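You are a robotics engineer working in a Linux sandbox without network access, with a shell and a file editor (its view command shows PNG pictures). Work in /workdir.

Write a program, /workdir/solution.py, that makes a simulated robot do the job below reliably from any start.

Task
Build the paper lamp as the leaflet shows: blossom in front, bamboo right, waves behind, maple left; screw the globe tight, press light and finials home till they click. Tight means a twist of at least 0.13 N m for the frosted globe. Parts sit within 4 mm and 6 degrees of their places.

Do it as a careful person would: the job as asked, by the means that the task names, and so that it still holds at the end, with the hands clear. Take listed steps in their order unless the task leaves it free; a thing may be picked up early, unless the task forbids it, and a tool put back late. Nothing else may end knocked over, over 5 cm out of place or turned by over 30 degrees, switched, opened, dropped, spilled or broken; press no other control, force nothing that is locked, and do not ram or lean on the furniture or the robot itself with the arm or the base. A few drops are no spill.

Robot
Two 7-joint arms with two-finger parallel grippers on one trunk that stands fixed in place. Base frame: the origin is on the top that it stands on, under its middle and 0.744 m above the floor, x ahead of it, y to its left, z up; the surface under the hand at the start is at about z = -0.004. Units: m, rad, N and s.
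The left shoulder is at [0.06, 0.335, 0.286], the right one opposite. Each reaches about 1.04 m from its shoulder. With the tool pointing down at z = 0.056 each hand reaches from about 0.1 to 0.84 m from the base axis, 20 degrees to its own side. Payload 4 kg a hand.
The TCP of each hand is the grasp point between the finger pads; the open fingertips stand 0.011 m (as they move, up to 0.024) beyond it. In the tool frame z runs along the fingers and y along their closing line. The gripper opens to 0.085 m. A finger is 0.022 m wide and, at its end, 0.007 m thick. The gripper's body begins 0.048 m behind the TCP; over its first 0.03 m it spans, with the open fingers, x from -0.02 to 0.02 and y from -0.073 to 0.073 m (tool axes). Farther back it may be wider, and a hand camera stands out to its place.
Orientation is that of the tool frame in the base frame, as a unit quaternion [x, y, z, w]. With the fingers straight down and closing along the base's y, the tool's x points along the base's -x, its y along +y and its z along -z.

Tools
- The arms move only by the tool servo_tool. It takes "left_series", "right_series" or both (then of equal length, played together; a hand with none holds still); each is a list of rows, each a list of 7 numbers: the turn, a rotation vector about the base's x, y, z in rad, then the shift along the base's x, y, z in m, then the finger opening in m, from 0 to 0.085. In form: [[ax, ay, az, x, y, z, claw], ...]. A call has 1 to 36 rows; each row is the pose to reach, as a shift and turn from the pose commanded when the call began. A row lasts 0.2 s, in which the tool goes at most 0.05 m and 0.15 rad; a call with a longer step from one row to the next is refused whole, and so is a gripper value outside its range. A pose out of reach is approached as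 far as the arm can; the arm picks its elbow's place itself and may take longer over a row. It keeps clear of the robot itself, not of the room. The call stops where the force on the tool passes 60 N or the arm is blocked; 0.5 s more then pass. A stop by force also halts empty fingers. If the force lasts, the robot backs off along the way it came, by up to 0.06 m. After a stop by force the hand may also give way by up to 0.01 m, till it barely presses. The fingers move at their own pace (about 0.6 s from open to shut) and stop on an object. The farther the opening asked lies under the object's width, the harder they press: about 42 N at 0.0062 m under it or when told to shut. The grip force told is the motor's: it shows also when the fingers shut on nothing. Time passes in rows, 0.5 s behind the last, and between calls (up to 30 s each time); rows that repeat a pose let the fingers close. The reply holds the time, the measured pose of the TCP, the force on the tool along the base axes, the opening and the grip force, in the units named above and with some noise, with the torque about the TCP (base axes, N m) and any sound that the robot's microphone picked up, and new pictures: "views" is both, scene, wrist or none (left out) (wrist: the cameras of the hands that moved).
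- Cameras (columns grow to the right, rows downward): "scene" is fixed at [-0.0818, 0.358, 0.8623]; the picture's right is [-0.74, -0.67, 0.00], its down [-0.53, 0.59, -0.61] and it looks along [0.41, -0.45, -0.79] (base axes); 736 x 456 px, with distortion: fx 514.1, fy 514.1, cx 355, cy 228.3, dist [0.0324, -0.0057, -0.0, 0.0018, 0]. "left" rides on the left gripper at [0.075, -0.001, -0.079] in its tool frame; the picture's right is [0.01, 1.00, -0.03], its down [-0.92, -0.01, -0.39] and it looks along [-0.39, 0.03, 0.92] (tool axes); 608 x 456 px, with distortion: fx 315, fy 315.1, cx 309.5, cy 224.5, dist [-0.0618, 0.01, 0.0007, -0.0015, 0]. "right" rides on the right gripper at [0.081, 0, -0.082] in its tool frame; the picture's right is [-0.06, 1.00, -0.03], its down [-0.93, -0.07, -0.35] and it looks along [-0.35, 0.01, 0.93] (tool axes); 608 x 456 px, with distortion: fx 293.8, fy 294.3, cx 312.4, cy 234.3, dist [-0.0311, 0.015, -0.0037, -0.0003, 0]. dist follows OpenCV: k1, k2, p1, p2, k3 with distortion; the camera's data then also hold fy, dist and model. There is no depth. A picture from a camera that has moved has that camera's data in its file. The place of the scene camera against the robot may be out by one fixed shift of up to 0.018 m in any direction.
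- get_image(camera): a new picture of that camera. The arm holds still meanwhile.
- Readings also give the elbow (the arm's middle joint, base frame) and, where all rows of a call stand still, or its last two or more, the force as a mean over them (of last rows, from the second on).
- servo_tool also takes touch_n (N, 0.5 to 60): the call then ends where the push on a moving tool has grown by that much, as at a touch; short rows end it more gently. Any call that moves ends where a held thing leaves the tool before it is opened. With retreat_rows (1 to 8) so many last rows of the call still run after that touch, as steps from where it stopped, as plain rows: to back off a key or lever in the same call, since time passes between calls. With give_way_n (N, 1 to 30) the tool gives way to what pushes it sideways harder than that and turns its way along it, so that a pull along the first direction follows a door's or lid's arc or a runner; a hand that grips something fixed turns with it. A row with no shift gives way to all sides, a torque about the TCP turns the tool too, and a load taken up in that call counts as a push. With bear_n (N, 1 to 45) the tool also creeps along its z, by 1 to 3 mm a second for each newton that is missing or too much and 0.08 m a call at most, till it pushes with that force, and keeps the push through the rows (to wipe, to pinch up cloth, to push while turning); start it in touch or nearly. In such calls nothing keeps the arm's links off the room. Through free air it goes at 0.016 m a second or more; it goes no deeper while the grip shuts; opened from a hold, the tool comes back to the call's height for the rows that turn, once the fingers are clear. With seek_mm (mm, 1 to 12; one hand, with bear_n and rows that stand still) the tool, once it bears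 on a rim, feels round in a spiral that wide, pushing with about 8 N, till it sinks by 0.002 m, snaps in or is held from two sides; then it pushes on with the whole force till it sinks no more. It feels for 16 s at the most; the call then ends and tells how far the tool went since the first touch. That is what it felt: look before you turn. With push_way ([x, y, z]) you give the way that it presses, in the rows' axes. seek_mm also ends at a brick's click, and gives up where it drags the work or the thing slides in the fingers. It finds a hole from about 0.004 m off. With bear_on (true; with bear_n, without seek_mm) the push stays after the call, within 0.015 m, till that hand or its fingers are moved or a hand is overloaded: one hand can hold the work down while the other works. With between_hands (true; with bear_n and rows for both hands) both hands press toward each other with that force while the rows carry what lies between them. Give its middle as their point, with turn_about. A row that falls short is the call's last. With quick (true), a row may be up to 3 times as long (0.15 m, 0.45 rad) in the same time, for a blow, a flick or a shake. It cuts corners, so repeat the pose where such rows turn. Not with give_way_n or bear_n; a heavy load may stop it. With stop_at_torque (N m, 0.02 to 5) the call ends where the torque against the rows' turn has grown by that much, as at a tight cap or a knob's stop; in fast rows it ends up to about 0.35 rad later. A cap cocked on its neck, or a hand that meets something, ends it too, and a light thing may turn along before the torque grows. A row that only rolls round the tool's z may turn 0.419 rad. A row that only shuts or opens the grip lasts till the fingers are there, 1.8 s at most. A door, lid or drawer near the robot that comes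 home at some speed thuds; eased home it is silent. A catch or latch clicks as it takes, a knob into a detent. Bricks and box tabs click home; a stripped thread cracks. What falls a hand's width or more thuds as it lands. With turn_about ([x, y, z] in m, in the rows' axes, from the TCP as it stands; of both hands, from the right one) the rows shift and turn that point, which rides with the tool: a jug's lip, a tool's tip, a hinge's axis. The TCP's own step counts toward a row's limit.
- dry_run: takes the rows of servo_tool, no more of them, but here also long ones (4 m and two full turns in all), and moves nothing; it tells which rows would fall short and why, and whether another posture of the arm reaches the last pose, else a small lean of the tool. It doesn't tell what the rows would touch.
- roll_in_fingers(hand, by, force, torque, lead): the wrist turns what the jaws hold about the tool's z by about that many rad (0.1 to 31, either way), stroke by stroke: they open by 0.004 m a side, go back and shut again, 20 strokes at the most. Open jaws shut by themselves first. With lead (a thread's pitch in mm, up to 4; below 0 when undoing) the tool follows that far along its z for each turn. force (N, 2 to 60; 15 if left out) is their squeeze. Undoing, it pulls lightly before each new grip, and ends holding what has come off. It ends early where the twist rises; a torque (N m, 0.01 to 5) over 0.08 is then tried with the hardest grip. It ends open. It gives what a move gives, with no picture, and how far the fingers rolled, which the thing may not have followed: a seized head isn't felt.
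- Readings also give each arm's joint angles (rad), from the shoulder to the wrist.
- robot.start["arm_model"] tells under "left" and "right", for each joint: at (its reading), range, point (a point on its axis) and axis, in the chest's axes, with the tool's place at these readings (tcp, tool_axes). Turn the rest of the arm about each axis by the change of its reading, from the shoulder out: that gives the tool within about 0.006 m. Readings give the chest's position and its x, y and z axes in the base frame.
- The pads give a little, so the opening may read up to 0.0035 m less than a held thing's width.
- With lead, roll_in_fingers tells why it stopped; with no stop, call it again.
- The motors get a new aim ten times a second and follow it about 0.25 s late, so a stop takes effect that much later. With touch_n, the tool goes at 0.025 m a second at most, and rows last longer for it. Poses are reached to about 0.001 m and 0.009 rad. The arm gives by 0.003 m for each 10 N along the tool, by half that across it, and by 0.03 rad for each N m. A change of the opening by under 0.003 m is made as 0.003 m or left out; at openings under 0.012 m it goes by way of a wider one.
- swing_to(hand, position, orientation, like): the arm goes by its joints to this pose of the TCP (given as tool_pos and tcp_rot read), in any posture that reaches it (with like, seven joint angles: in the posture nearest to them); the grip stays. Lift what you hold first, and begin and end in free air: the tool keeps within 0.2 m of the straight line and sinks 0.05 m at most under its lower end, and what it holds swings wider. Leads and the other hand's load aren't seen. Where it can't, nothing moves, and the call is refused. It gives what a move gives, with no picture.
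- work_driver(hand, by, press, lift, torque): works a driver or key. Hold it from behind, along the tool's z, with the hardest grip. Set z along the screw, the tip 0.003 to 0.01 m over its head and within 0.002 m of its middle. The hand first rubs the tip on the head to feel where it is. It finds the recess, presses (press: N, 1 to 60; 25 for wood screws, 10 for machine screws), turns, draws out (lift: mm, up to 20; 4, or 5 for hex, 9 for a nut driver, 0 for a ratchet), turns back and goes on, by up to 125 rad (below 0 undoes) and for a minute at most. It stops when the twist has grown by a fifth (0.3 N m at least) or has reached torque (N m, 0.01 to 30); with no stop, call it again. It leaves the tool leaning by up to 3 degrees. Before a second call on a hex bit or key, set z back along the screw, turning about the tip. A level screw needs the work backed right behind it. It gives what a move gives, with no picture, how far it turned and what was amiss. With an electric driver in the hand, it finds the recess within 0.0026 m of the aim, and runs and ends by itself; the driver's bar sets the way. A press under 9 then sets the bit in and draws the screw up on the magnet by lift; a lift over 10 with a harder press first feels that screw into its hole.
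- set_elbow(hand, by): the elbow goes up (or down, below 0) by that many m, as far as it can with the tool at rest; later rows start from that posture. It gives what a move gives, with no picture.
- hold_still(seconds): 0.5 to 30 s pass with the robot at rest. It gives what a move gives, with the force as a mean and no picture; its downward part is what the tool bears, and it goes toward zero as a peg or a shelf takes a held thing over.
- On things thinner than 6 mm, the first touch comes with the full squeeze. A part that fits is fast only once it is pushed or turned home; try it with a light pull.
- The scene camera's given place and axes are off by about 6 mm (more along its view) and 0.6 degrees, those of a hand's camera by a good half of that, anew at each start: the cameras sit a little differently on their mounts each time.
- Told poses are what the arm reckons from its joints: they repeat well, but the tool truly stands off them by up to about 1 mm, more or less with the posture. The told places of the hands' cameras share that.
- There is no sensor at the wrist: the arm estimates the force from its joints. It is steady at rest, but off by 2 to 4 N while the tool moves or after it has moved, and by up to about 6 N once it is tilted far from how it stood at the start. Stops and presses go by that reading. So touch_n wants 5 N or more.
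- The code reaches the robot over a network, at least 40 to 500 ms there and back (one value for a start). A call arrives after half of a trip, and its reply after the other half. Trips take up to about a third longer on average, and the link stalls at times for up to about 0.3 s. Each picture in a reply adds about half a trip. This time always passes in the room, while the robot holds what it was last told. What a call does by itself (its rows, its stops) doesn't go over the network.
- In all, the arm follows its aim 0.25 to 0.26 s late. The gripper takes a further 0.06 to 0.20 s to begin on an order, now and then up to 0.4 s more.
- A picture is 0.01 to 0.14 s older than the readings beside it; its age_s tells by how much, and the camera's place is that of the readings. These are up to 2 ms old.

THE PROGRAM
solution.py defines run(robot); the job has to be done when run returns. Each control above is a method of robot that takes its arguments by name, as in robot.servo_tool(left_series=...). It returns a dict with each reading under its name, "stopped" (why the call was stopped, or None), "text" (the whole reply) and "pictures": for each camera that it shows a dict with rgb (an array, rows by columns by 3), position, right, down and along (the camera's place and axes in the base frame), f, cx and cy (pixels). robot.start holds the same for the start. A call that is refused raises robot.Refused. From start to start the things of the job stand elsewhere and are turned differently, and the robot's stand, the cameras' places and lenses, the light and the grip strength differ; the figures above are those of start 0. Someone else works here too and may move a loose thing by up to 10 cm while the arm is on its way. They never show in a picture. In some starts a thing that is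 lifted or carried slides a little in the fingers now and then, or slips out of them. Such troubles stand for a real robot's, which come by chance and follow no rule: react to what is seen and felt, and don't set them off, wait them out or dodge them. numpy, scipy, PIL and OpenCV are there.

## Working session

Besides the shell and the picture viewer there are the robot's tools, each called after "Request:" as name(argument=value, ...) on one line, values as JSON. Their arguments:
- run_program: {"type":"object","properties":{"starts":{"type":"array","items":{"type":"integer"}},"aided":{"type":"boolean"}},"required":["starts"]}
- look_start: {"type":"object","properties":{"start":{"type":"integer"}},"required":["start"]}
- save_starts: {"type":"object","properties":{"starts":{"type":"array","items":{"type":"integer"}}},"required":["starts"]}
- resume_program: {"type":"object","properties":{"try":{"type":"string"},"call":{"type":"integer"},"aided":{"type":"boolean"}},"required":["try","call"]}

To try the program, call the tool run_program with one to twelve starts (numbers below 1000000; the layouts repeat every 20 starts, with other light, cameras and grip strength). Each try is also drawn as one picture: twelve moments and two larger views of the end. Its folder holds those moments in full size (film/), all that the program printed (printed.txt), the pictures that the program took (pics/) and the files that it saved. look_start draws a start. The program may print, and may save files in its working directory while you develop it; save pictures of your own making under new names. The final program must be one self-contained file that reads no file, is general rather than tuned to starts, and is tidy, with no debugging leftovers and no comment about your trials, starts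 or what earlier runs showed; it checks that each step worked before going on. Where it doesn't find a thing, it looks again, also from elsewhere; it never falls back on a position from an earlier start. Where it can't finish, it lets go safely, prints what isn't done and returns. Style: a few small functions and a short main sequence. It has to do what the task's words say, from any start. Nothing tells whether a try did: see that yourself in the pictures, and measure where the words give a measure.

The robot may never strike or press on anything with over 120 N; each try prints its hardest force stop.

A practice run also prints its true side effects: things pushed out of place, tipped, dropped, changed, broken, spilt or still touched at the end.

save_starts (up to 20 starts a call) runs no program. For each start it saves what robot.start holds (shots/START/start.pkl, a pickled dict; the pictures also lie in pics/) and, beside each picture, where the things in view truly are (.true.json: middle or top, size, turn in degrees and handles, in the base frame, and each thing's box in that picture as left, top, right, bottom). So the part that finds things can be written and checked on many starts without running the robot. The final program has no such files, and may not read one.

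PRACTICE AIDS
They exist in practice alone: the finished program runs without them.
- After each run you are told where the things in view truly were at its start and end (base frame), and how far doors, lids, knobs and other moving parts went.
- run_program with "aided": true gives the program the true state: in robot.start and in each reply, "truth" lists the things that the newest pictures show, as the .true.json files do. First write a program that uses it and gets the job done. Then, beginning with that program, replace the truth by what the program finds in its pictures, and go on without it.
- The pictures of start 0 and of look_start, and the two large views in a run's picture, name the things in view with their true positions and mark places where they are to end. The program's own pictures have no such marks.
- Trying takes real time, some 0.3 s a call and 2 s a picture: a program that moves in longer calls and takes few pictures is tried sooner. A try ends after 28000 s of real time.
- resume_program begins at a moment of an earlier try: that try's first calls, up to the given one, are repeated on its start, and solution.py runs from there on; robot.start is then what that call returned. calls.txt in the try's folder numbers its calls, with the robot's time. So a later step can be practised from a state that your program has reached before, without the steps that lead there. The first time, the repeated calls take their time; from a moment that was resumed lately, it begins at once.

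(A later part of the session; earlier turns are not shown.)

View /workdir/v/m.jpg

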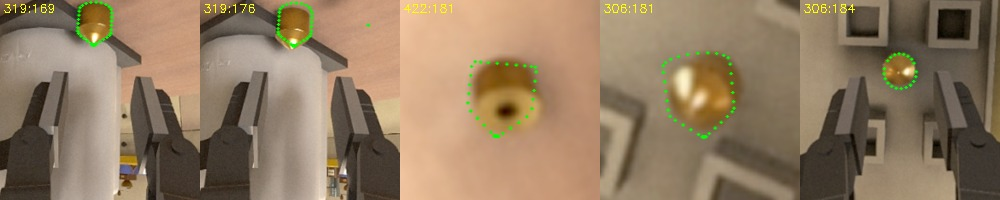

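```bash
cd /workdir; wc -l dev/*.py; cat dev/a_arm.py dev/c_parts.py
```

```text
    98 dev/a_arm.py
   269 dev/b_vis.py
   250 dev/c_parts.py
    12 dev/crop.py
   200 dev/d_arm.py
    17 dev/e1.py
    17 dev/e2.py
    28 dev/e3.py
    54 dev/e4.py
    23 dev/e5.py
    29 dev/e6.py
    11 dev/e7.py
    27 dev/e8.py
   297 dev/e_bench.py
    13 dev/ed.py
   358 dev/f_steps.py
    51 dev/geo.py
    37 dev/geo2.py
    83 dev/h.py
    17 dev/mont.py
    12 dev/moves.py
   191 dev/old_arm_e5.py
   168 dev/old_lib.py
    14 dev/side.py
    14 dev/sv.py
    17 dev/t_conf.py
    16 dev/t_fin.py
    20 dev/t_find.py
    22 dev/t_lamp.py
    13 dev/t_maps.py
    24 dev/t_plan.py
    17 dev/t_refit.py
     8 dev/t_show.py
    16 dev/t_slide.py
    16 dev/t_surv.py
     7 dev/t_tmp.py
    16 dev/t_white.py
    43 dev/t_yaw.py
    16 dev/t_yaw0.py
     5 dev/tt.py
    87 dev/x_dbg.py
    44 dev/xlib.py
  2677 total
"""Builds the paper lamp as its leaflet shows, with the hand cameras as the only eyes."""
import collections
import copy
import functools
import itertools

import cv2
import numpy as np
from scipy.spatial import ConvexHull
from scipy.spatial.transform import Rotation

X, Y, UP = np.eye(3)
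OPEN = 0.085


class Mishap(Exception):
    """A step did not go as planned."""


class Stuck(Exception):
    """The job can't be finished."""


class Lost(Mishap):
    """A part of some kind has to be looked for near a point."""

    def __init__(self, text, kind, point):
        super().__init__(text)
        self.kind, self.point = kind, point


# ---------------------------------------------------------------- geometry

def vec(*v):
    return np.array(v, float)


def length(v):
    return np.linalg.norm(v, axis=-1)
< truncated lines 153-178 >
... def __init__(self, p=(0, 0, 0), R=np.eye(3)):
        self.p, self.R = np.array(p, float), R

    def __matmul__(self, other):
        return Pose(self(other.p), self.R @ other.R)

    def __call__(self, points):
        return np.asarray(points) @ self.R.T + self.p

    def __add__(self, shift):
        return Pose(self.p + shift, self.R)

    @property
    def inv(self):
        return Pose(-self.p @ self.R, self.R.T)

    def nudged(self, twist):
        return self @ Pose(twist[:3], turn(twist[3:6]))


def down(yaw=0.0, lean=(0, 0, 0)):
    """Tool axes with the fingers down, turned by yaw and then leant."""
    return turn(lean) @ turn(UP * yaw) @ np.diag([-1.0, 1.0, -1.0])


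def yaw_and_lean(R):
    lean = arc(-UP, R[:, 2])
    y = turn(-lean) @ R[:, 1]
    return np.arctan2(-y[0], y[1]), lean


def fingertip(opening):
    """How far the fingertips stand beyond the TCP."""
    return np.sqrt(0.0572**2 - (opening / 2 - 0.0053)**2) - 0.0326


# ---------------------------------------------------------------- the parts

CELL, TRAY = 0.002, 0.006


# Where each part is gripped (mm): its width there, the height on it, and how far the fingertips may reach past.
GRIPS = {"light": (35.2, 37, [10]), "globe": (33.3, 26, [10]), "post": (17.8, 130, [14, 1]), "slat": (4.5, 27, [7]),
         "panel": (4.5, 93, [10]), "frame": (13.8, 39, [10]), "finial": (19.8, 10, [7, 4.5, 0.7])}


class Kind:
    """A sort of part; period is the turn that leaves it as it was (0: any), cuts are its telling heights."""

    def __init__(self, name, count, shape, stuff, period, cuts=(0.3, 0.5, 0.7)):
        self.name, self.count, self.shape, self.stuff, self.period, self.cuts = name, count, shape, stuff, period, cuts
        self.middle = UP * shape.size[2] / 2
        width, height, depths = GRIPS.get(name, (0, 0, []))
        self.width, self.grip, self.depths = width * shape.scale / 1000, UP * height * shape.scale / 1000, vec(*depths) / 1000

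    def rests(self):
        """The ways it can rest on a floor, with its middle over the origin."""
        step = min(np.pi / 8, 0.007 / self.shape.size[0])
        poses = [Pose(R=turn(UP * yaw)) for yaw in np.arange(0, self.period + 0.01, step)]
        tilts = {"light": [90], "globe": [90], "finial": [90, 139]}.get(self.name, [])
        return poses + [Pose(R=turn(UP * i * np.pi / 8)) @ self.tipped(tilt) for tilt in tilts for i in range(16)]

    def tipped(self, degrees):
        pose = Pose(R=turn(Y * np.radians(degrees))) @ Pose(-self.middle)
        return pose + UP * -pose(np.concatenate(self.shape.corners))[:, 2].min()


class Part:
    def __init__(self, kind, pose, score=1.0):
        self.kind, self.shape, self.pose, self.score, self.just_seen = kind, kind.shape, pose, score, False

    @property
    def middle(self):
        return self.pose(self.kind.middle)

    @property
    def corners(self):
        return self.pose(np.concatenate(self.shape.corners))

    @property
    def upright(self):
        return self.pose.R[2, 2] > 0.9

    def hides(self, eye, points):
        rays = unit(points - eye)
        if length(np.cross(rays, self.middle - eye)).min(initial=1) > length(self.shape.size) / 2:
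            return np.zeros(len(points), bool)
        return self.shape.first_hit(self.pose.inv(eye), rays @ self.pose.R) < length(points - eye) - 0.001


def kit_kinds(scale):
    def board(height):
        return Shape(scale, [block((88.6, 4.4, height), 0)], least=4)

    plate = [block(size, 0, *np.multiply(at, side)) for side in (-1, 1)
             for size, at in (((128, 24, 8), (0, 52)), ((24, 128, 8), (52, 0)))]
    handle = [block((110, 14, 14), 32), block((10, 12, 24), 8, -45), block((10, 12, 24), 8, 45)]
    frame = Shape(scale, plate + handle, [circle(3.8, 8, 50 * a, 50 * b, n=12) for a, b in CORNERS])
    light = Shape(scale, [turned((17.2, 0), (18, 1.5), (18, 46)), turned((5, 46), (4.5, 57))], [circle(18, 46)[::-1]])
    globe = Shape(scale, [turned((15, 0), (15, 14)), turned((15, 13.5), (16.8, 18), (16.8, 34), (11, 44), (2, 52))])
    post = Shape(scale, [block((18, 18, 152), 0), turned((3, 152), (3, 170.5), (2.2, 172))])
    kinds = [Kind("pin", 0, Shape(scale, [turned((3, 0), (3, 18.5), (2.2, 20))]), "brass", 0),
             Kind("holder", 0, Shape(scale, [block((33, 33, 21), 0)]), None, np.pi / 2),
             Kind("base", 0, base_shape(scale), None, np.pi / 2),
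             Kind("post", 4, post, "shaded wood", np.pi / 2, (0.3, 0.6, 0.85)),
             Kind("panel", 4, board(101), "pale", np.pi, (0.99,)),
             Kind("frame", 1, frame, "wood", np.pi, (0.1, 0.85)),
             Kind("globe", 1, globe, "white", 0),
             Kind("light", 1, light, "white", 0, (0.5, 0.75, 0.8)),
             Kind("slat", 4, board(32), "red", np.pi, (0.6, 0.9)),
             Kind("finial", 4, Shape(scale, [turned((10, 0), (10, 14.5), (0.7, 22.7))], [circle(3.2, 0, n=12)]), "brass", 0)]
    return {kind.name: kind for kind in kinds}


def fit(part, views, spread, others=(), reaches=(6, 4, 2, 1.5), lowest=-1, riders=()):
    """The part moved to where its outline, and those of its riders, lie on edges; spread limits each shift and turn."""
    pivot, sofar = Pose(part.middle), np.zeros(7)
    for reach in reaches:
        shift, found, count = pivot @ Pose(-part.middle), [], 5
        for view, piece in itertools.product(views, (part, *riders)):
            pose = shift @ piece.pose
            points, out = piece.shape.outline(pose.inv(view.camera.p))
            points, out = pose(points[points[:, 2] > lowest]), out[points[:, 2] > lowest] @ pose.R.T
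            if not len(points):
                continue
            seen = view.shows(points, [other for other in others if other is not piece])
            count += 0.7 * seen.sum() + 0.3 * view.shows(points).sum()
            if seen.any():
                miss, plain, pixel = view.edges(points[seen], out[seen], reach, piece.kind.stuff)
                found.append((twist_rows(pivot, points[seen], out[seen]) / pixel[:, None], miss - sofar[6], plain))
        if not found:
            return Part(part.kind, part.pose, 0)
        rows, miss, plain = map(np.concatenate, zip(*found))
        rows = np.c_[rows, np.ones(len(rows))]
        step = robust_step(rows, miss, plain, np.r_[spread, 0.1], sofar, reach)
        pivot, sofar = pivot.nudged(step), sofar + step
    return Part(part.kind, pivot @ Pose(-part.middle) @ part.pose, np.sum(plain / (1 + (miss - rows @ step)**4)) / count)


def slide(load, views):
    """How far a load has slid along the pads, by the edges that such a slide moves."""
    way = unit(-views[0].tool.R[2] * (1, 0, 1))
    steps = ground((0, 0.006), (0.004, 0.008), 0.0005, 0).reshape(-1, 3)[:, :2]
    shifts, score = steps @ [np.cross(Y, way), way], 0
    for view in map(View.from_tool, views):
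        points, out = load.shape.outline(load.pose.inv(view.camera.p))
        points, out = load.pose(points), out @ load.pose.R.T
        telling = np.flatnonzero((np.abs(out[:, 1]) < 0.7) & view.shows(points))
        for i in telling[::1 + len(telling) // 40]:
            miss, plain, _ = view.edges(points[i] + shifts, out[i], 1.5)
            score = score + plain / (1 + miss**2)
    return shifts[np.argmax(score / (1 + length(steps / (0.006, 0.025))**2))]


def stuff_map(view, kind, others):
    """Where a picture shows the kind's stuff (as a log likelihood), and where it can tell."""
    like, clear = view.likeness(view.image, kind.stuff), view.clear.copy()
    if kind.stuff in BRIGHTER:
        channel, width, rise = BRIGHTER[kind.stuff]
        tone, half = np.log(view.image[..., channel]), int(width / 2 * view.lens["f"] / max(view.camera.p[2] - 0.03, 0.15))
        backdrop = cv2.morphologyEx(tone, cv2.MORPH_CLOSE, np.ones((half | 1,) * 2)) if kind.stuff == "white" else tone
        backdrop = cv2.morphologyEx(backdrop, cv2.MORPH_OPEN, np.ones((2 * half + 1,) * 2))
        like *= np.clip((tone - backdrop) / rise, 0, 1)
    for other in others:
        for corners in other.shape.corners:
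            view.paint(clear, other.pose(corners), 0)
    return np.dstack([clear * np.log(0.1 + 0.9 * like), clear])


def match_maps(kind, views, grid, others):
    """For each way of resting and each place on the floor, how well the kind's cross-sections match all views."""
    seen = [(view, stuff_map(view, kind, others)) for view in views]
    near = ground((0, 0), [length(kind.shape.size[:2 if kind.period else 3]) / 2 + 0.012] * 2, CELL, 0)
    layers, maps = {}, []
    for rest in kind.rests():
        maps.append(0)
        for z in np.round(2 * rest(kind.middle)[2] * vec(*kind.cuts), 4):
            if z not in layers:
                total = sum(sample(image, view.project(grid + UP * z)) for view, image in seen)
                layers[z] = np.exp((total[..., 0] - 0.7) / (total[..., 1] + 0.3))
            gap = kind.shape.gap(rest.inv(near + UP * z))
            inside, around = gap < 0.0005, (gap > 0.002) & (gap < 0.008)
            maps[-1] += cv2.filter2D(layers[z], -1, inside / inside.sum() - around / around.sum()) / len(kind.cuts)
    return np.array(maps)


def ink(panel, views, others):
    """How the hue of a panel's print differs from its paper, on average."""
    size, total, count = panel.shape.size, np.zeros(2), 20
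    points = panel.pose(ground((0, 0.55 * size[2]), size[[0, 2]] * 0.35, 0.003, 0).reshape(-1, 3)[:, [0, 2, 1]])
    for view in views:
        colours = view.colours(points)[view.shows(points, others)]
        if len(colours) > 50 and abs(unit(view.camera.p - panel.middle) @ panel.pose.R[:, 1]) > 0.15:
            tint = hue(colours) - np.median(hue(colours[np.argsort(-colours.sum(1))[:len(colours) // 5]]), 0)
            total, count = total + tint[length(tint) > 0.25].sum(0), count + len(tint)
    return total / count


def streaked(finial, views, others):
    """How far the gleams on a lying finial run along its axis, from 0 to 1."""
    up = unit(finial.pose.R[2] * (1, 1, 0))
    points = [turn(UP * angle) @ up * 10 + UP * z for angle in np.linspace(-0.8, 0.8, 7) for z in (2, 5.5, 9, 12.5)]
    points = finial.pose(vec(*points) * finial.shape.scale / 1000)
    tones = [np.log(view.colours(points).sum(1)).reshape(7, 4) for view in views if view.shows(points, others).all()]
    return sum(tone.mean(1).var() for tone in tones) / (sum(tone.var() for tone in tones) + 0.01)


def marked(part, views, others):
    """How well the marks show that tell a part from its look-alikes: a print, or brass on top or round about."""
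    def brass(points):
        colours = np.concatenate([view.colours(points)[view.shows(points, others)] for view in views])
        return views[0].likeness(colours, "brass").sum() / (len(colours) + 1)

    if part.kind.name == "panel":
        return min(1, 0.5 + 8 * length(ink(part, views, others)))
    if part.kind.name == "finial":
        likely = 1 if part.upright else 0.87 if part.pose.R[2, 2] < -0.4 else 0.65 + 0.7 * streaked(part, views, others)**2
        return likely * (1 - brass(part.middle + circle(0.017, 0)))**2
    top = brass(part.pose(np.outer(np.linspace(0.88, 0.97, 4), part.shape.size * UP)))
    return {"post": 0.5 + 0.7 * top, "light": 0.7 + 0.5 * top, "globe": 1 - top}.get(part.kind.name, 1)


def squared(post, views, others):
    """The post turned so that the dark lines of its grooves lie in the middles of its faces."""
    turns = turn(np.outer(np.radians(np.arange(360)), UP))
    across = vec(*itertools.product([9], (-4.5, 0, 4.5), range(35, 140, 13))) * post.shape.scale / 1000
    points, score = post.pose(across @ turns.transpose(0, 2, 1)).reshape(-1, 3), 0
    for view in views:
        tone = np.log(view.colours(points).sum(1)).reshape(360, 3, -1)
        dip = (np.minimum(tone[:, 0], tone[:, 2]) - tone[:, 1]) * view.shows(points, others).reshape(360, 3, -1).all(1)
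        facing = turns[:, :, 0] @ unit(post.pose.inv(view.camera.p) * (1, 1, 0))
        score = score + (dip.sum(1) * np.clip(4 * facing - 1, 0, 1)).reshape(4, 90).sum(0)
    return Part(post.kind, post.pose @ Pose(R=turns[np.argmax(score)]))


def settle(part, views, others):
    """Fits a part that rests on the top, perhaps with its foot in a holder."""
    name = part.kind.name
    height, tilt = 0.002 if name == "finial" else 0.0004, 0.005 if name in ("panel", "finial") else 0.001
    spread, lowest = (0.01, 0.01, height, tilt, tilt), 0.016 if part.upright and name in ("post", "slat", "panel") else -1
    part = fit(part, views, (*spread, 0.3), others, lowest=lowest)
    for _ in range(2 * (name == "post" and part.upright)):
        part = fit(squared(part, views, others), views, (*spread, 0), others, (4, 1.5), lowest)
    part.score *= marked(part, views, others)
    return part


def best_of(parts):
    return max(parts, key=lambda part: part.score)


def polish(part, views, others, floors):
    """Tries a part on floors that much higher or lower, and a post also turned."""
    eye = np.mean([view.camera.p for view in views], 0) - part.middle
    if part.kind.name == "post" and part.upright:
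        part = best_of([part, settle(Part(part.kind, part.pose @ Pose(R=turn(UP * 0.8))), views, others)])
    rival = best_of([part] + [settle(Part(part.kind, part.pose + eye * step / eye[2]), views, others) for step in floors])
    return rival if rival.score > (1.6 if part.kind.name in ("slat", "post") else 1.07) * part.score else part


def find(kind, views, grid, others, floors=(-TRAY,), prior=lambda points: 1):
    """The likeliest part of a kind on the grid's floor, apart from the other parts; prior weighs the places."""
    def nearest_views(point):
        return sorted(views, key=lambda view: length(view.camera.p - point) - view.shows(point[None], others)[0])[:5]

    maps, rests, found = match_maps(kind, views, grid, others), kind.rests(), []
    for _ in range(max(6, len(grid) // 20)):
        spot = grid[np.unravel_index((maps.max(0) * prior(grid)).argmax(), maps.shape[1:])]
        away = length(grid - spot)
        match, spots = maps[:, away < 0.015], grid[away < 0.015]
        maps[:, away < (0.015 if kind.period else 0.6 * kind.shape.size[2])] = -1
        ranks = np.argsort(-match.max(1))[:2]
        if not kind.period:
            best = np.argmax(match[1:].max(1))
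            ranks = range(0, len(rests), 2) if kind.name == "finial" else [0, 1 + best, 1 + (best + 8) % 16]
        for r in ranks:
            found.append(settle(Part(kind, rests[r] + spots[match[r].argmax()]), nearest_views(spot + kind.middle), others))
            found[-1].weight = prior(spot) * np.clip(match.max() / (0.45 if kind.stuff in ("red", "white") else 0.25), 0, 1)
            found[-1].score *= found[-1].weight
        if best_of(found).score > 0.45:
            break
    best = best_of(found)
    part = polish(settle(best, nearest_views(best.middle), others), nearest_views(best.middle), others, floors)
    return Part(kind, part.pose, part.score * best.weight)
```

```bash
cd /workdir; cat dev/e_bench.py
```

```text
# ---------------------------------------------------------------- what is where

INKS = {"blossom": -18, "bamboo": 125, "waves": -118, "maple": 13}
SURE = 0.3


def cells(points):
    """Rows and columns of points in the maps of the bench."""
    i, j = np.moveaxis((points[..., :2] / CELL + (100.5, 400.5)).astype(int), -1, 0)
    return i.clip(0, 500), j.clip(0, 800)


def footprint(corners):
    return cv2.convexHull(np.int32(np.transpose(cells(corners)[::-1])))


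class Bench:
    """The arms, the loose parts and the lamp as far as it is built."""

    def __init__(self, robot):
        self.arms = [Arm(robot, "left"), Arm(robot, "right")]
        self.loose, self.built, self.holders, self.parked, self.failed_at, self.ghosts = [], {}, [], [], [], []
        self.base = self.scale = self.kinds = None
        self.grid = ground((0.3, 0), (0.5, 0.8), CELL, 0)
        self.grain = np.zeros((*self.grid.shape[:2], 2), np.float32)
        self.area = np.zeros(self.grid.shape[:2], np.uint8)

    def others(self, *parts):
        return [p for p in [self.base, *self.built.values(), *self.loose] if p not in parts]

    def mm(self, *v):
        return vec(*v) * self.scale / 1000

    def clear_height(self, arm):
        """The TCP's height at which the hand and its load pass over everything."""
        top = max([0.19] + [part.pose(2 * part.kind.middle)[2] for part in self.built.values()])
        return top + 0.045 + (arm.load.kind.grip[2] if arm.load else 0)

    def park(self, arm):
        if arm not in self.parked:
            arm.travel(Pose((0.28, 0.56 * arm.sign, 0.38), down(1.5 * arm.sign)), 0.34)
            self.parked.append(arm)

    def clear_hands(self):
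        for arm in self.arms:
            self.park(arm)

    def travel(self, arm, goal, opening=None):
        for other in self.arms:
            if other is not arm:
                self.park(other)
        self.parked = [other for other in self.parked if other is not arm]
        arm.travel(goal, self.clear_height(arm), opening)

    def look_round(self, arm, point, height, stands):
        """Views of a point from stands, each a bearing and an offset."""
        return self.look_from(arm, [arm.over(point, bearing, height, offset) for bearing, *offset in stands], OPEN)

    def find_base(self, arm):
        """Finds the lamp base and calibrates the arm's camera on it."""
        for bearing, y in ((0.7, 0.05), (2.5, -0.1), (4.5, 0.2)):
            views = self.look_round(arm, vec(0.3, y * arm.sign, 0), 0.4, [(bearing, 0, 0)])
            match, pose, scale = spot_base(views[0])
            if match < 0.6:
                continue
            stands = [(0.8, 0.04, 0.12), (2.3, 0.04, -0.12), (3.9, 0.04, 0.12), (5.4, 0.04, -0.12)]
            views += self.look_round(arm, pose.p, 0.25, stands)
            told = arm.mount
            mount_from_pads(arm, views)
            pose, scale, quality = calibrate(arm, views, pose, scale)
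            log("base", arm.side, match, pose.p, scale, quality)  #dbg
            if quality > 0.8:
                ring = pose(np.array(circle(0.033, 0.03)) * scale)
                arm.wood = np.median(hue(np.concatenate([view.colours(ring)[view.shows(ring)] for view in views])), 0)
                self.scale = self.scale or scale
                self.kinds = self.kinds or kit_kinds(scale)
                self.base = Part(self.kinds["base"], pose)
                return views
            arm.mount = told
        raise Mishap("the lamp base was not found")

    def find_near(self, kind, views, point, half):
        """The likeliest part of a kind round a point; far places count less, as do those that have misled before."""
        def prior(points):
            weight = 1 / (1 + (length((points - point)[..., :2]) / (min(half, 0.22) if kind.stuff == "white" else 0.4))**6)
            return weight * 0.6**sum(length((points - ghost)[..., :2]) < 0.025 for ghost in self.ghosts)

        return find(kind, views, ground(point, (half, half), CELL, self.base.pose.p[2] + TRAY), self.others(), prior=prior)

    def side_of(self, arm):
        return self.base.pose.p + (0.04, 0.23 * arm.sign, 0)

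    def survey(self):
        """Looks over both sides of the base and notes the parts there, and where the top is plain."""
        for arm in self.arms:
            arm.rise(0.38)
        for arm, names in zip(self.arms[::-1], (("panel", "slat"), ("post", "frame", "globe", "light", "finial"))):
            views = self.find_base(arm)
            views += self.look_round(arm, self.side_of(arm), 0.28, [(5.2, -0.02, 0), (3.1, -0.02, 0), (1.0, -0.02, 0)])
            for name in names:
                for _ in range(self.kinds[name].count):
                    self.notice(self.find_near(self.kinds[name], views, self.side_of(arm), 0.3), views)
            for view in views:
                self.note_grain(view)
        cv2.fillConvexPoly(self.area, footprint(np.concatenate([part.corners for part in self.others()])), 1)
        self.holders = [Part(self.kinds["holder"], part.pose) for part in self.loose if part.kind.name == "post"]
        np.savez_compressed("maps.npz", grain=self.grain.astype(np.float16), area=self.area)  #dbg

    def notice(self, part, views, least=0.17):
        log("notice", part.kind.name, part.middle, part.upright, part.score, dbg_err(part))  #dbg
        if part.score > least:
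            part.ink = ink(part, views, self.others())
            self.loose.append(part)
        return part.score > least

    def note_grain(self, view):
        """Adds up how sharp the edges are that a view shows on the top: rims, holders and foreign things."""
        clear = view.clear.copy()
        for part in self.others():
            for corners in part.shape.corners:
                view.paint(clear, part.pose(corners), 0)
        clear = cv2.erode(clear, np.ones((7, 7)))
        sharp = np.minimum(cv2.morphologyEx(np.log(view.image[..., 1]), cv2.MORPH_GRADIENT, np.ones((3, 3))), 0.6)
        self.grain += sample(np.dstack([sharp * clear, clear]), view.project(self.grid + UP * (self.base.pose.p[2] + 2 * TRAY)))

    def heights(self, *left_out):
        """Maps of the heights that a hand must keep above, and of those that it had better keep above."""
        table = self.base.pose.p[2]
        hard = np.full(self.area.shape, table, np.float32)
        solids = [part.pose(corners) for part in self.others(*left_out) + self.holders for corners in part.shape.corners]
        for corners in sorted(solids, key=lambda c: c[:, 2].max()):
            cv2.fillConvexPoly(hard, footprint(corners), corners[:, 2].max())
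        rough = self.grain[..., 0] > 0.22 * (self.grain[..., 1] + 0.1)
        abroad = cv2.distanceTransform(1 - self.area, cv2.DIST_L2, 5) * CELL
        soft = np.maximum(hard, table + np.maximum(0.02 * rough, np.clip(2.5 * (abroad - 0.05), 0, 0.27)))
        return hard, cv2.dilate(soft, np.ones((7, 7)))

    def free_spots(self, soft, room):
        """Places on the top with this much free room round them, the roomiest first."""
        free = cv2.distanceTransform(np.uint8(soft < self.base.pose.p[2] + 0.01), cv2.DIST_L2, 5) * CELL
        spots = []
        while free.max() > room and len(spots) < 10:
            spots.append(self.grid[np.unravel_index(free.argmax(), free.shape)])
            free[length(self.grid - spots[-1]) < 0.05] = 0
        return [spot + UP * (self.base.pose.p[2] + TRAY) for spot in spots]

    def refit(self, part, views):
        """The part where the views show it: as before, or else close by."""
        others = self.others(part)
        floor = ground(part.middle, [0.005 + part.shape.size[0]] * 2, CELL, part.corners[:, 2].min())
        floors = () if part.kind.period else (-TRAY, TRAY)
        same = polish(settle(part, views, others), views, others, floors)
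        near = find(part.kind, views, floor, others, floors)
        log("refit", part.kind.name, same.score, (same.middle - part.middle) * 1000, near.score, (near.middle - part.middle) * 1000, near.upright, dbg_err(same))  #dbg
        return near if near.score > 1.15 * same.score else same

    def fit_lamp(self, views, guess):
        """The base as the views show it, with all that is built on it, from a guess of its pose."""
        base, *built = (Part(p.kind, guess @ self.base.pose.inv @ p.pose) for p in (self.base, *self.built.values()))
        base.pose, riders = guess, [part for part in built if part.kind.name in ("post", "panel", "frame", "finial")]
        return fit(base, views, (0.002, 0.002, 0.0001, 0, 0, 0.03), [base, *built, *self.loose], riders=riders)

    def check_lamp(self, views):
        """Corrects where the lamp is; where it fits badly, it may have been turned or pushed farther."""
        seen = self.fit_lamp(views, self.base.pose)
        if seen.score < (0.45 if len(self.built) < 4 else 0.12):
            moves = [(0, 0, 0, 0, 0, yaw) for yaw in np.arange(-0.7, 0.8, 0.1)] + [(*way, 0, 0, 0) for way in circle(0.007, 0, n=8)]
            rival = best_of([self.fit_lamp(views, self.base.pose.nudged(vec(*move))) for move in moves])
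            log("  rival", seen.score, rival.score, (rival.pose.p - seen.pose.p) * 1000, rotvec(rival.pose.R @ seen.pose.R.T))  #dbg
            if rival.score > max(1.4 * seen.score, 0.25):
                seen = self.fit_lamp(views, rival.pose)
        log("  base", seen.score, (seen.pose.p - self.base.pose.p) * 1000, dbg_err(seen), np.degrees(rotvec(seen.pose.R)[2]))  #dbg
        if seen.score > 0.12:
            for part in self.built.values():
                part.pose = seen.pose @ self.base.pose.inv @ part.pose
            self.base.pose = seen.pose

    def look_from(self, arm, poses, opening=None):
        """Views from those of the poses that the arm can take high enough up."""
        views = []
        for pose in (arm.above(pose, self.clear_height(arm)) for pose in poses):
            if arm.posture(pose) is not None:
                self.travel(arm, pose, opening)
                views.append(arm.look())
        return views

    def search(self, kind, near, least=0.17):
        """Whether one more part of a kind is found: near a point first, then over both sides of the base."""
        own = min(self.arms, key=lambda arm: length(near - arm.shoulder))
        places = [(own, near, 0.16)] + [(arm, self.side_of(arm), 0.3) for arm in sorted(self.arms, key=lambda a: a is not own)]
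        found = []
        for arm, point, half in places:
            views = self.look_round(arm, point, half, [(bearing, 0, 0) for bearing in (0.8, 2.4, 3.9, 5.5)])
            if views:
                found.append((self.find_near(kind, views, point, half), views))
                if found[-1][0].score > SURE:
                    break
        part, views = max(found, key=lambda f: f[0].score)
        part.just_seen = part.score > SURE
        return self.notice(part, views, least)


# ---------------------------------------------------------------- choosing a grip

SLACK = 0.012
MOST_LEAN = {"light": 0.3, "globe": 0.05, "post": 0.3, "slat": 0.15, "panel": 0.3, "frame": 0.3, "finial": 0.3}
Grip = collections.namedtuple("Grip", "tool width cost")
Plan = collections.namedtuple("Plan", "cost arm grip start end", defaults=[np.inf] + [None] * 4)


def grips(kind):
    """Tool poses in a part's frame: across it at many angles, and a round part also end to end."""
    offsets = (0, -0.03, 0.03) if kind.name == "slat" else (0,)
    for angle, depth, offset in itertools.product(np.radians(np.arange(-150, 151, 7.5)), kind.depths, offsets):
        tool = Pose(kind.grip + X * offset, down(0, Y * angle)) @ Pose(UP * (depth - fingertip(kind.width)))
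        yield Grip(tool, kind.width, 400 * (kind.depths[0] - depth) + 100 * abs(offset))
    if not kind.period:
        width = kind.shape.size[2]
        yield Grip(Pose(kind.middle, down(0, X * np.pi / 2)) @ Pose(UP * (0.007 - fingertip(width))), width, 6)


def crowding(tool, width, maps, floor):
    """How badly the hand would fit in at this pose."""
    points = tool(hand_points(width + SLACK, width))
    at, z = cells(points), points[:, 2]
    hits = np.sum(z < np.maximum(maps[0][at], floor))
    return np.cbrt(np.sum(z < maps[1][at])) + (25 + hits) * (hits > 0)


def best_hold(bench, arm, kind, poses, grip, maps, most_lean=1.1):
    """The least cost of a grip on a part in any of these poses, and that pose."""
    options, height = [], bench.clear_height(arm) + kind.grip[2]
    for pose in poses:
        tool = pose @ grip.tool
        lean, roll = np.arccos(np.clip(-tool.R[2, 2], -1, 1)), abs(tool.R[2, 1])
        if lean < most_lean and roll < 0.3:
            floor = pose(np.concatenate(kind.shape.corners))[:, 2].min() + 0.0003
            alike = vec(*(tool.R[:, 1] @ old.R[:, 1] for old in bench.failed_at if length((old.p - tool.p)[:2]) < 0.02))
            awkward = 4 * lean + 8 * roll + 5 * np.sum(alike > 0.7) + 3 * np.sum(alike < -0.7)
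            options.append((crowding(tool, grip.width, maps, floor) + awkward, pose, tool))
    for cost, pose, tool in sorted(options, key=lambda option: option[0]):
        if cost < 150 and all(arm.posture(p, 0.08) is not None for p in (tool, arm.above(tool, height))):
            return cost, pose
    return np.inf, None


def cheapest(ways):
    return min(ways, key=lambda way: way.cost)


def spins(pose, step):
    return [pose @ Pose(R=turn(UP * yaw)) for yaw in np.arange(0, 6.28, step or np.pi / 12)]


def plan(bench, part, targets, maps, most_lean=1.1):
    """The cheapest way to carry a part to one of the target poses in one grip."""
    kind, pose, starts, best = part.kind, part.pose, [], Plan()
    if not kind.period and not part.upright:
        pose = pose @ Pose(R=turn(UP * np.arctan2(pose.R[2, 1], pose.R[2, 0])))
    for arm, grip in itertools.product(bench.arms, grips(kind)):
        if max(-target.R[2] @ grip.tool.R[:, 2] for target in targets) > np.cos(most_lean):
            cost, start = best_hold(bench, arm, kind, spins(pose, kind.period), grip, maps)
            starts.append(Plan(cost + grip.cost + 4 * length(part.middle - arm.shoulder), arm, grip, start))
    for way in sorted(starts, key=lambda way: way.cost):
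        if way.cost < best.cost:
            more, end = best_hold(bench, way.arm, kind, targets, way.grip, maps, most_lean)
            if way.cost + more < best.cost:
                best = way._replace(cost=way.cost + more, end=end)
    return best


def plan_turn(bench, part, spots, maps):
    """The cheapest way to lay a lying part on one of the spots so that a hand can then stand it up."""
    kind, best = part.kind, Plan()
    slant = min(grips(kind), key=lambda grip: length(grip.tool.R[:, 2] - (0.5, 0, -0.87)) - 1e-3 * grip.cost)
    for spot, arm in itertools.product(spots, bench.arms):
        lying = [pose @ kind.tipped(90) for pose in spins(Pose(spot), np.pi / 8)]
        more, target = best_hold(bench, arm, kind, lying, slant, maps)
        if more + 25 < best.cost:
            way = plan(bench, part, spins(target, np.pi / 2), maps)
            best = cheapest([best, way._replace(cost=way.cost + more + 15)])
    return best


def plan_next(bench, part, goal):
    """The next carry: straight to the goal, or else to a free spot where the part can be gripped anew."""
    kind, maps = part.kind, bench.heights(part)
    ways = [plan(bench, part, spins(goal, kind.period), maps, MOST_LEAN[kind.name])]
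    spots = bench.free_spots(maps[1], kind.shape.size[0] / 2)
    if ways[0].cost > 20 and spots:
        way = plan(bench, part, [pose for spot in spots for pose in spins(Pose(spot), np.pi / 8)], maps)
        ways.append(way._replace(cost=way.cost + 5))
        if way.cost > 30 and not part.upright:
            ways.append(plan_turn(bench, part, spots, maps))
    return cheapest(ways)
```

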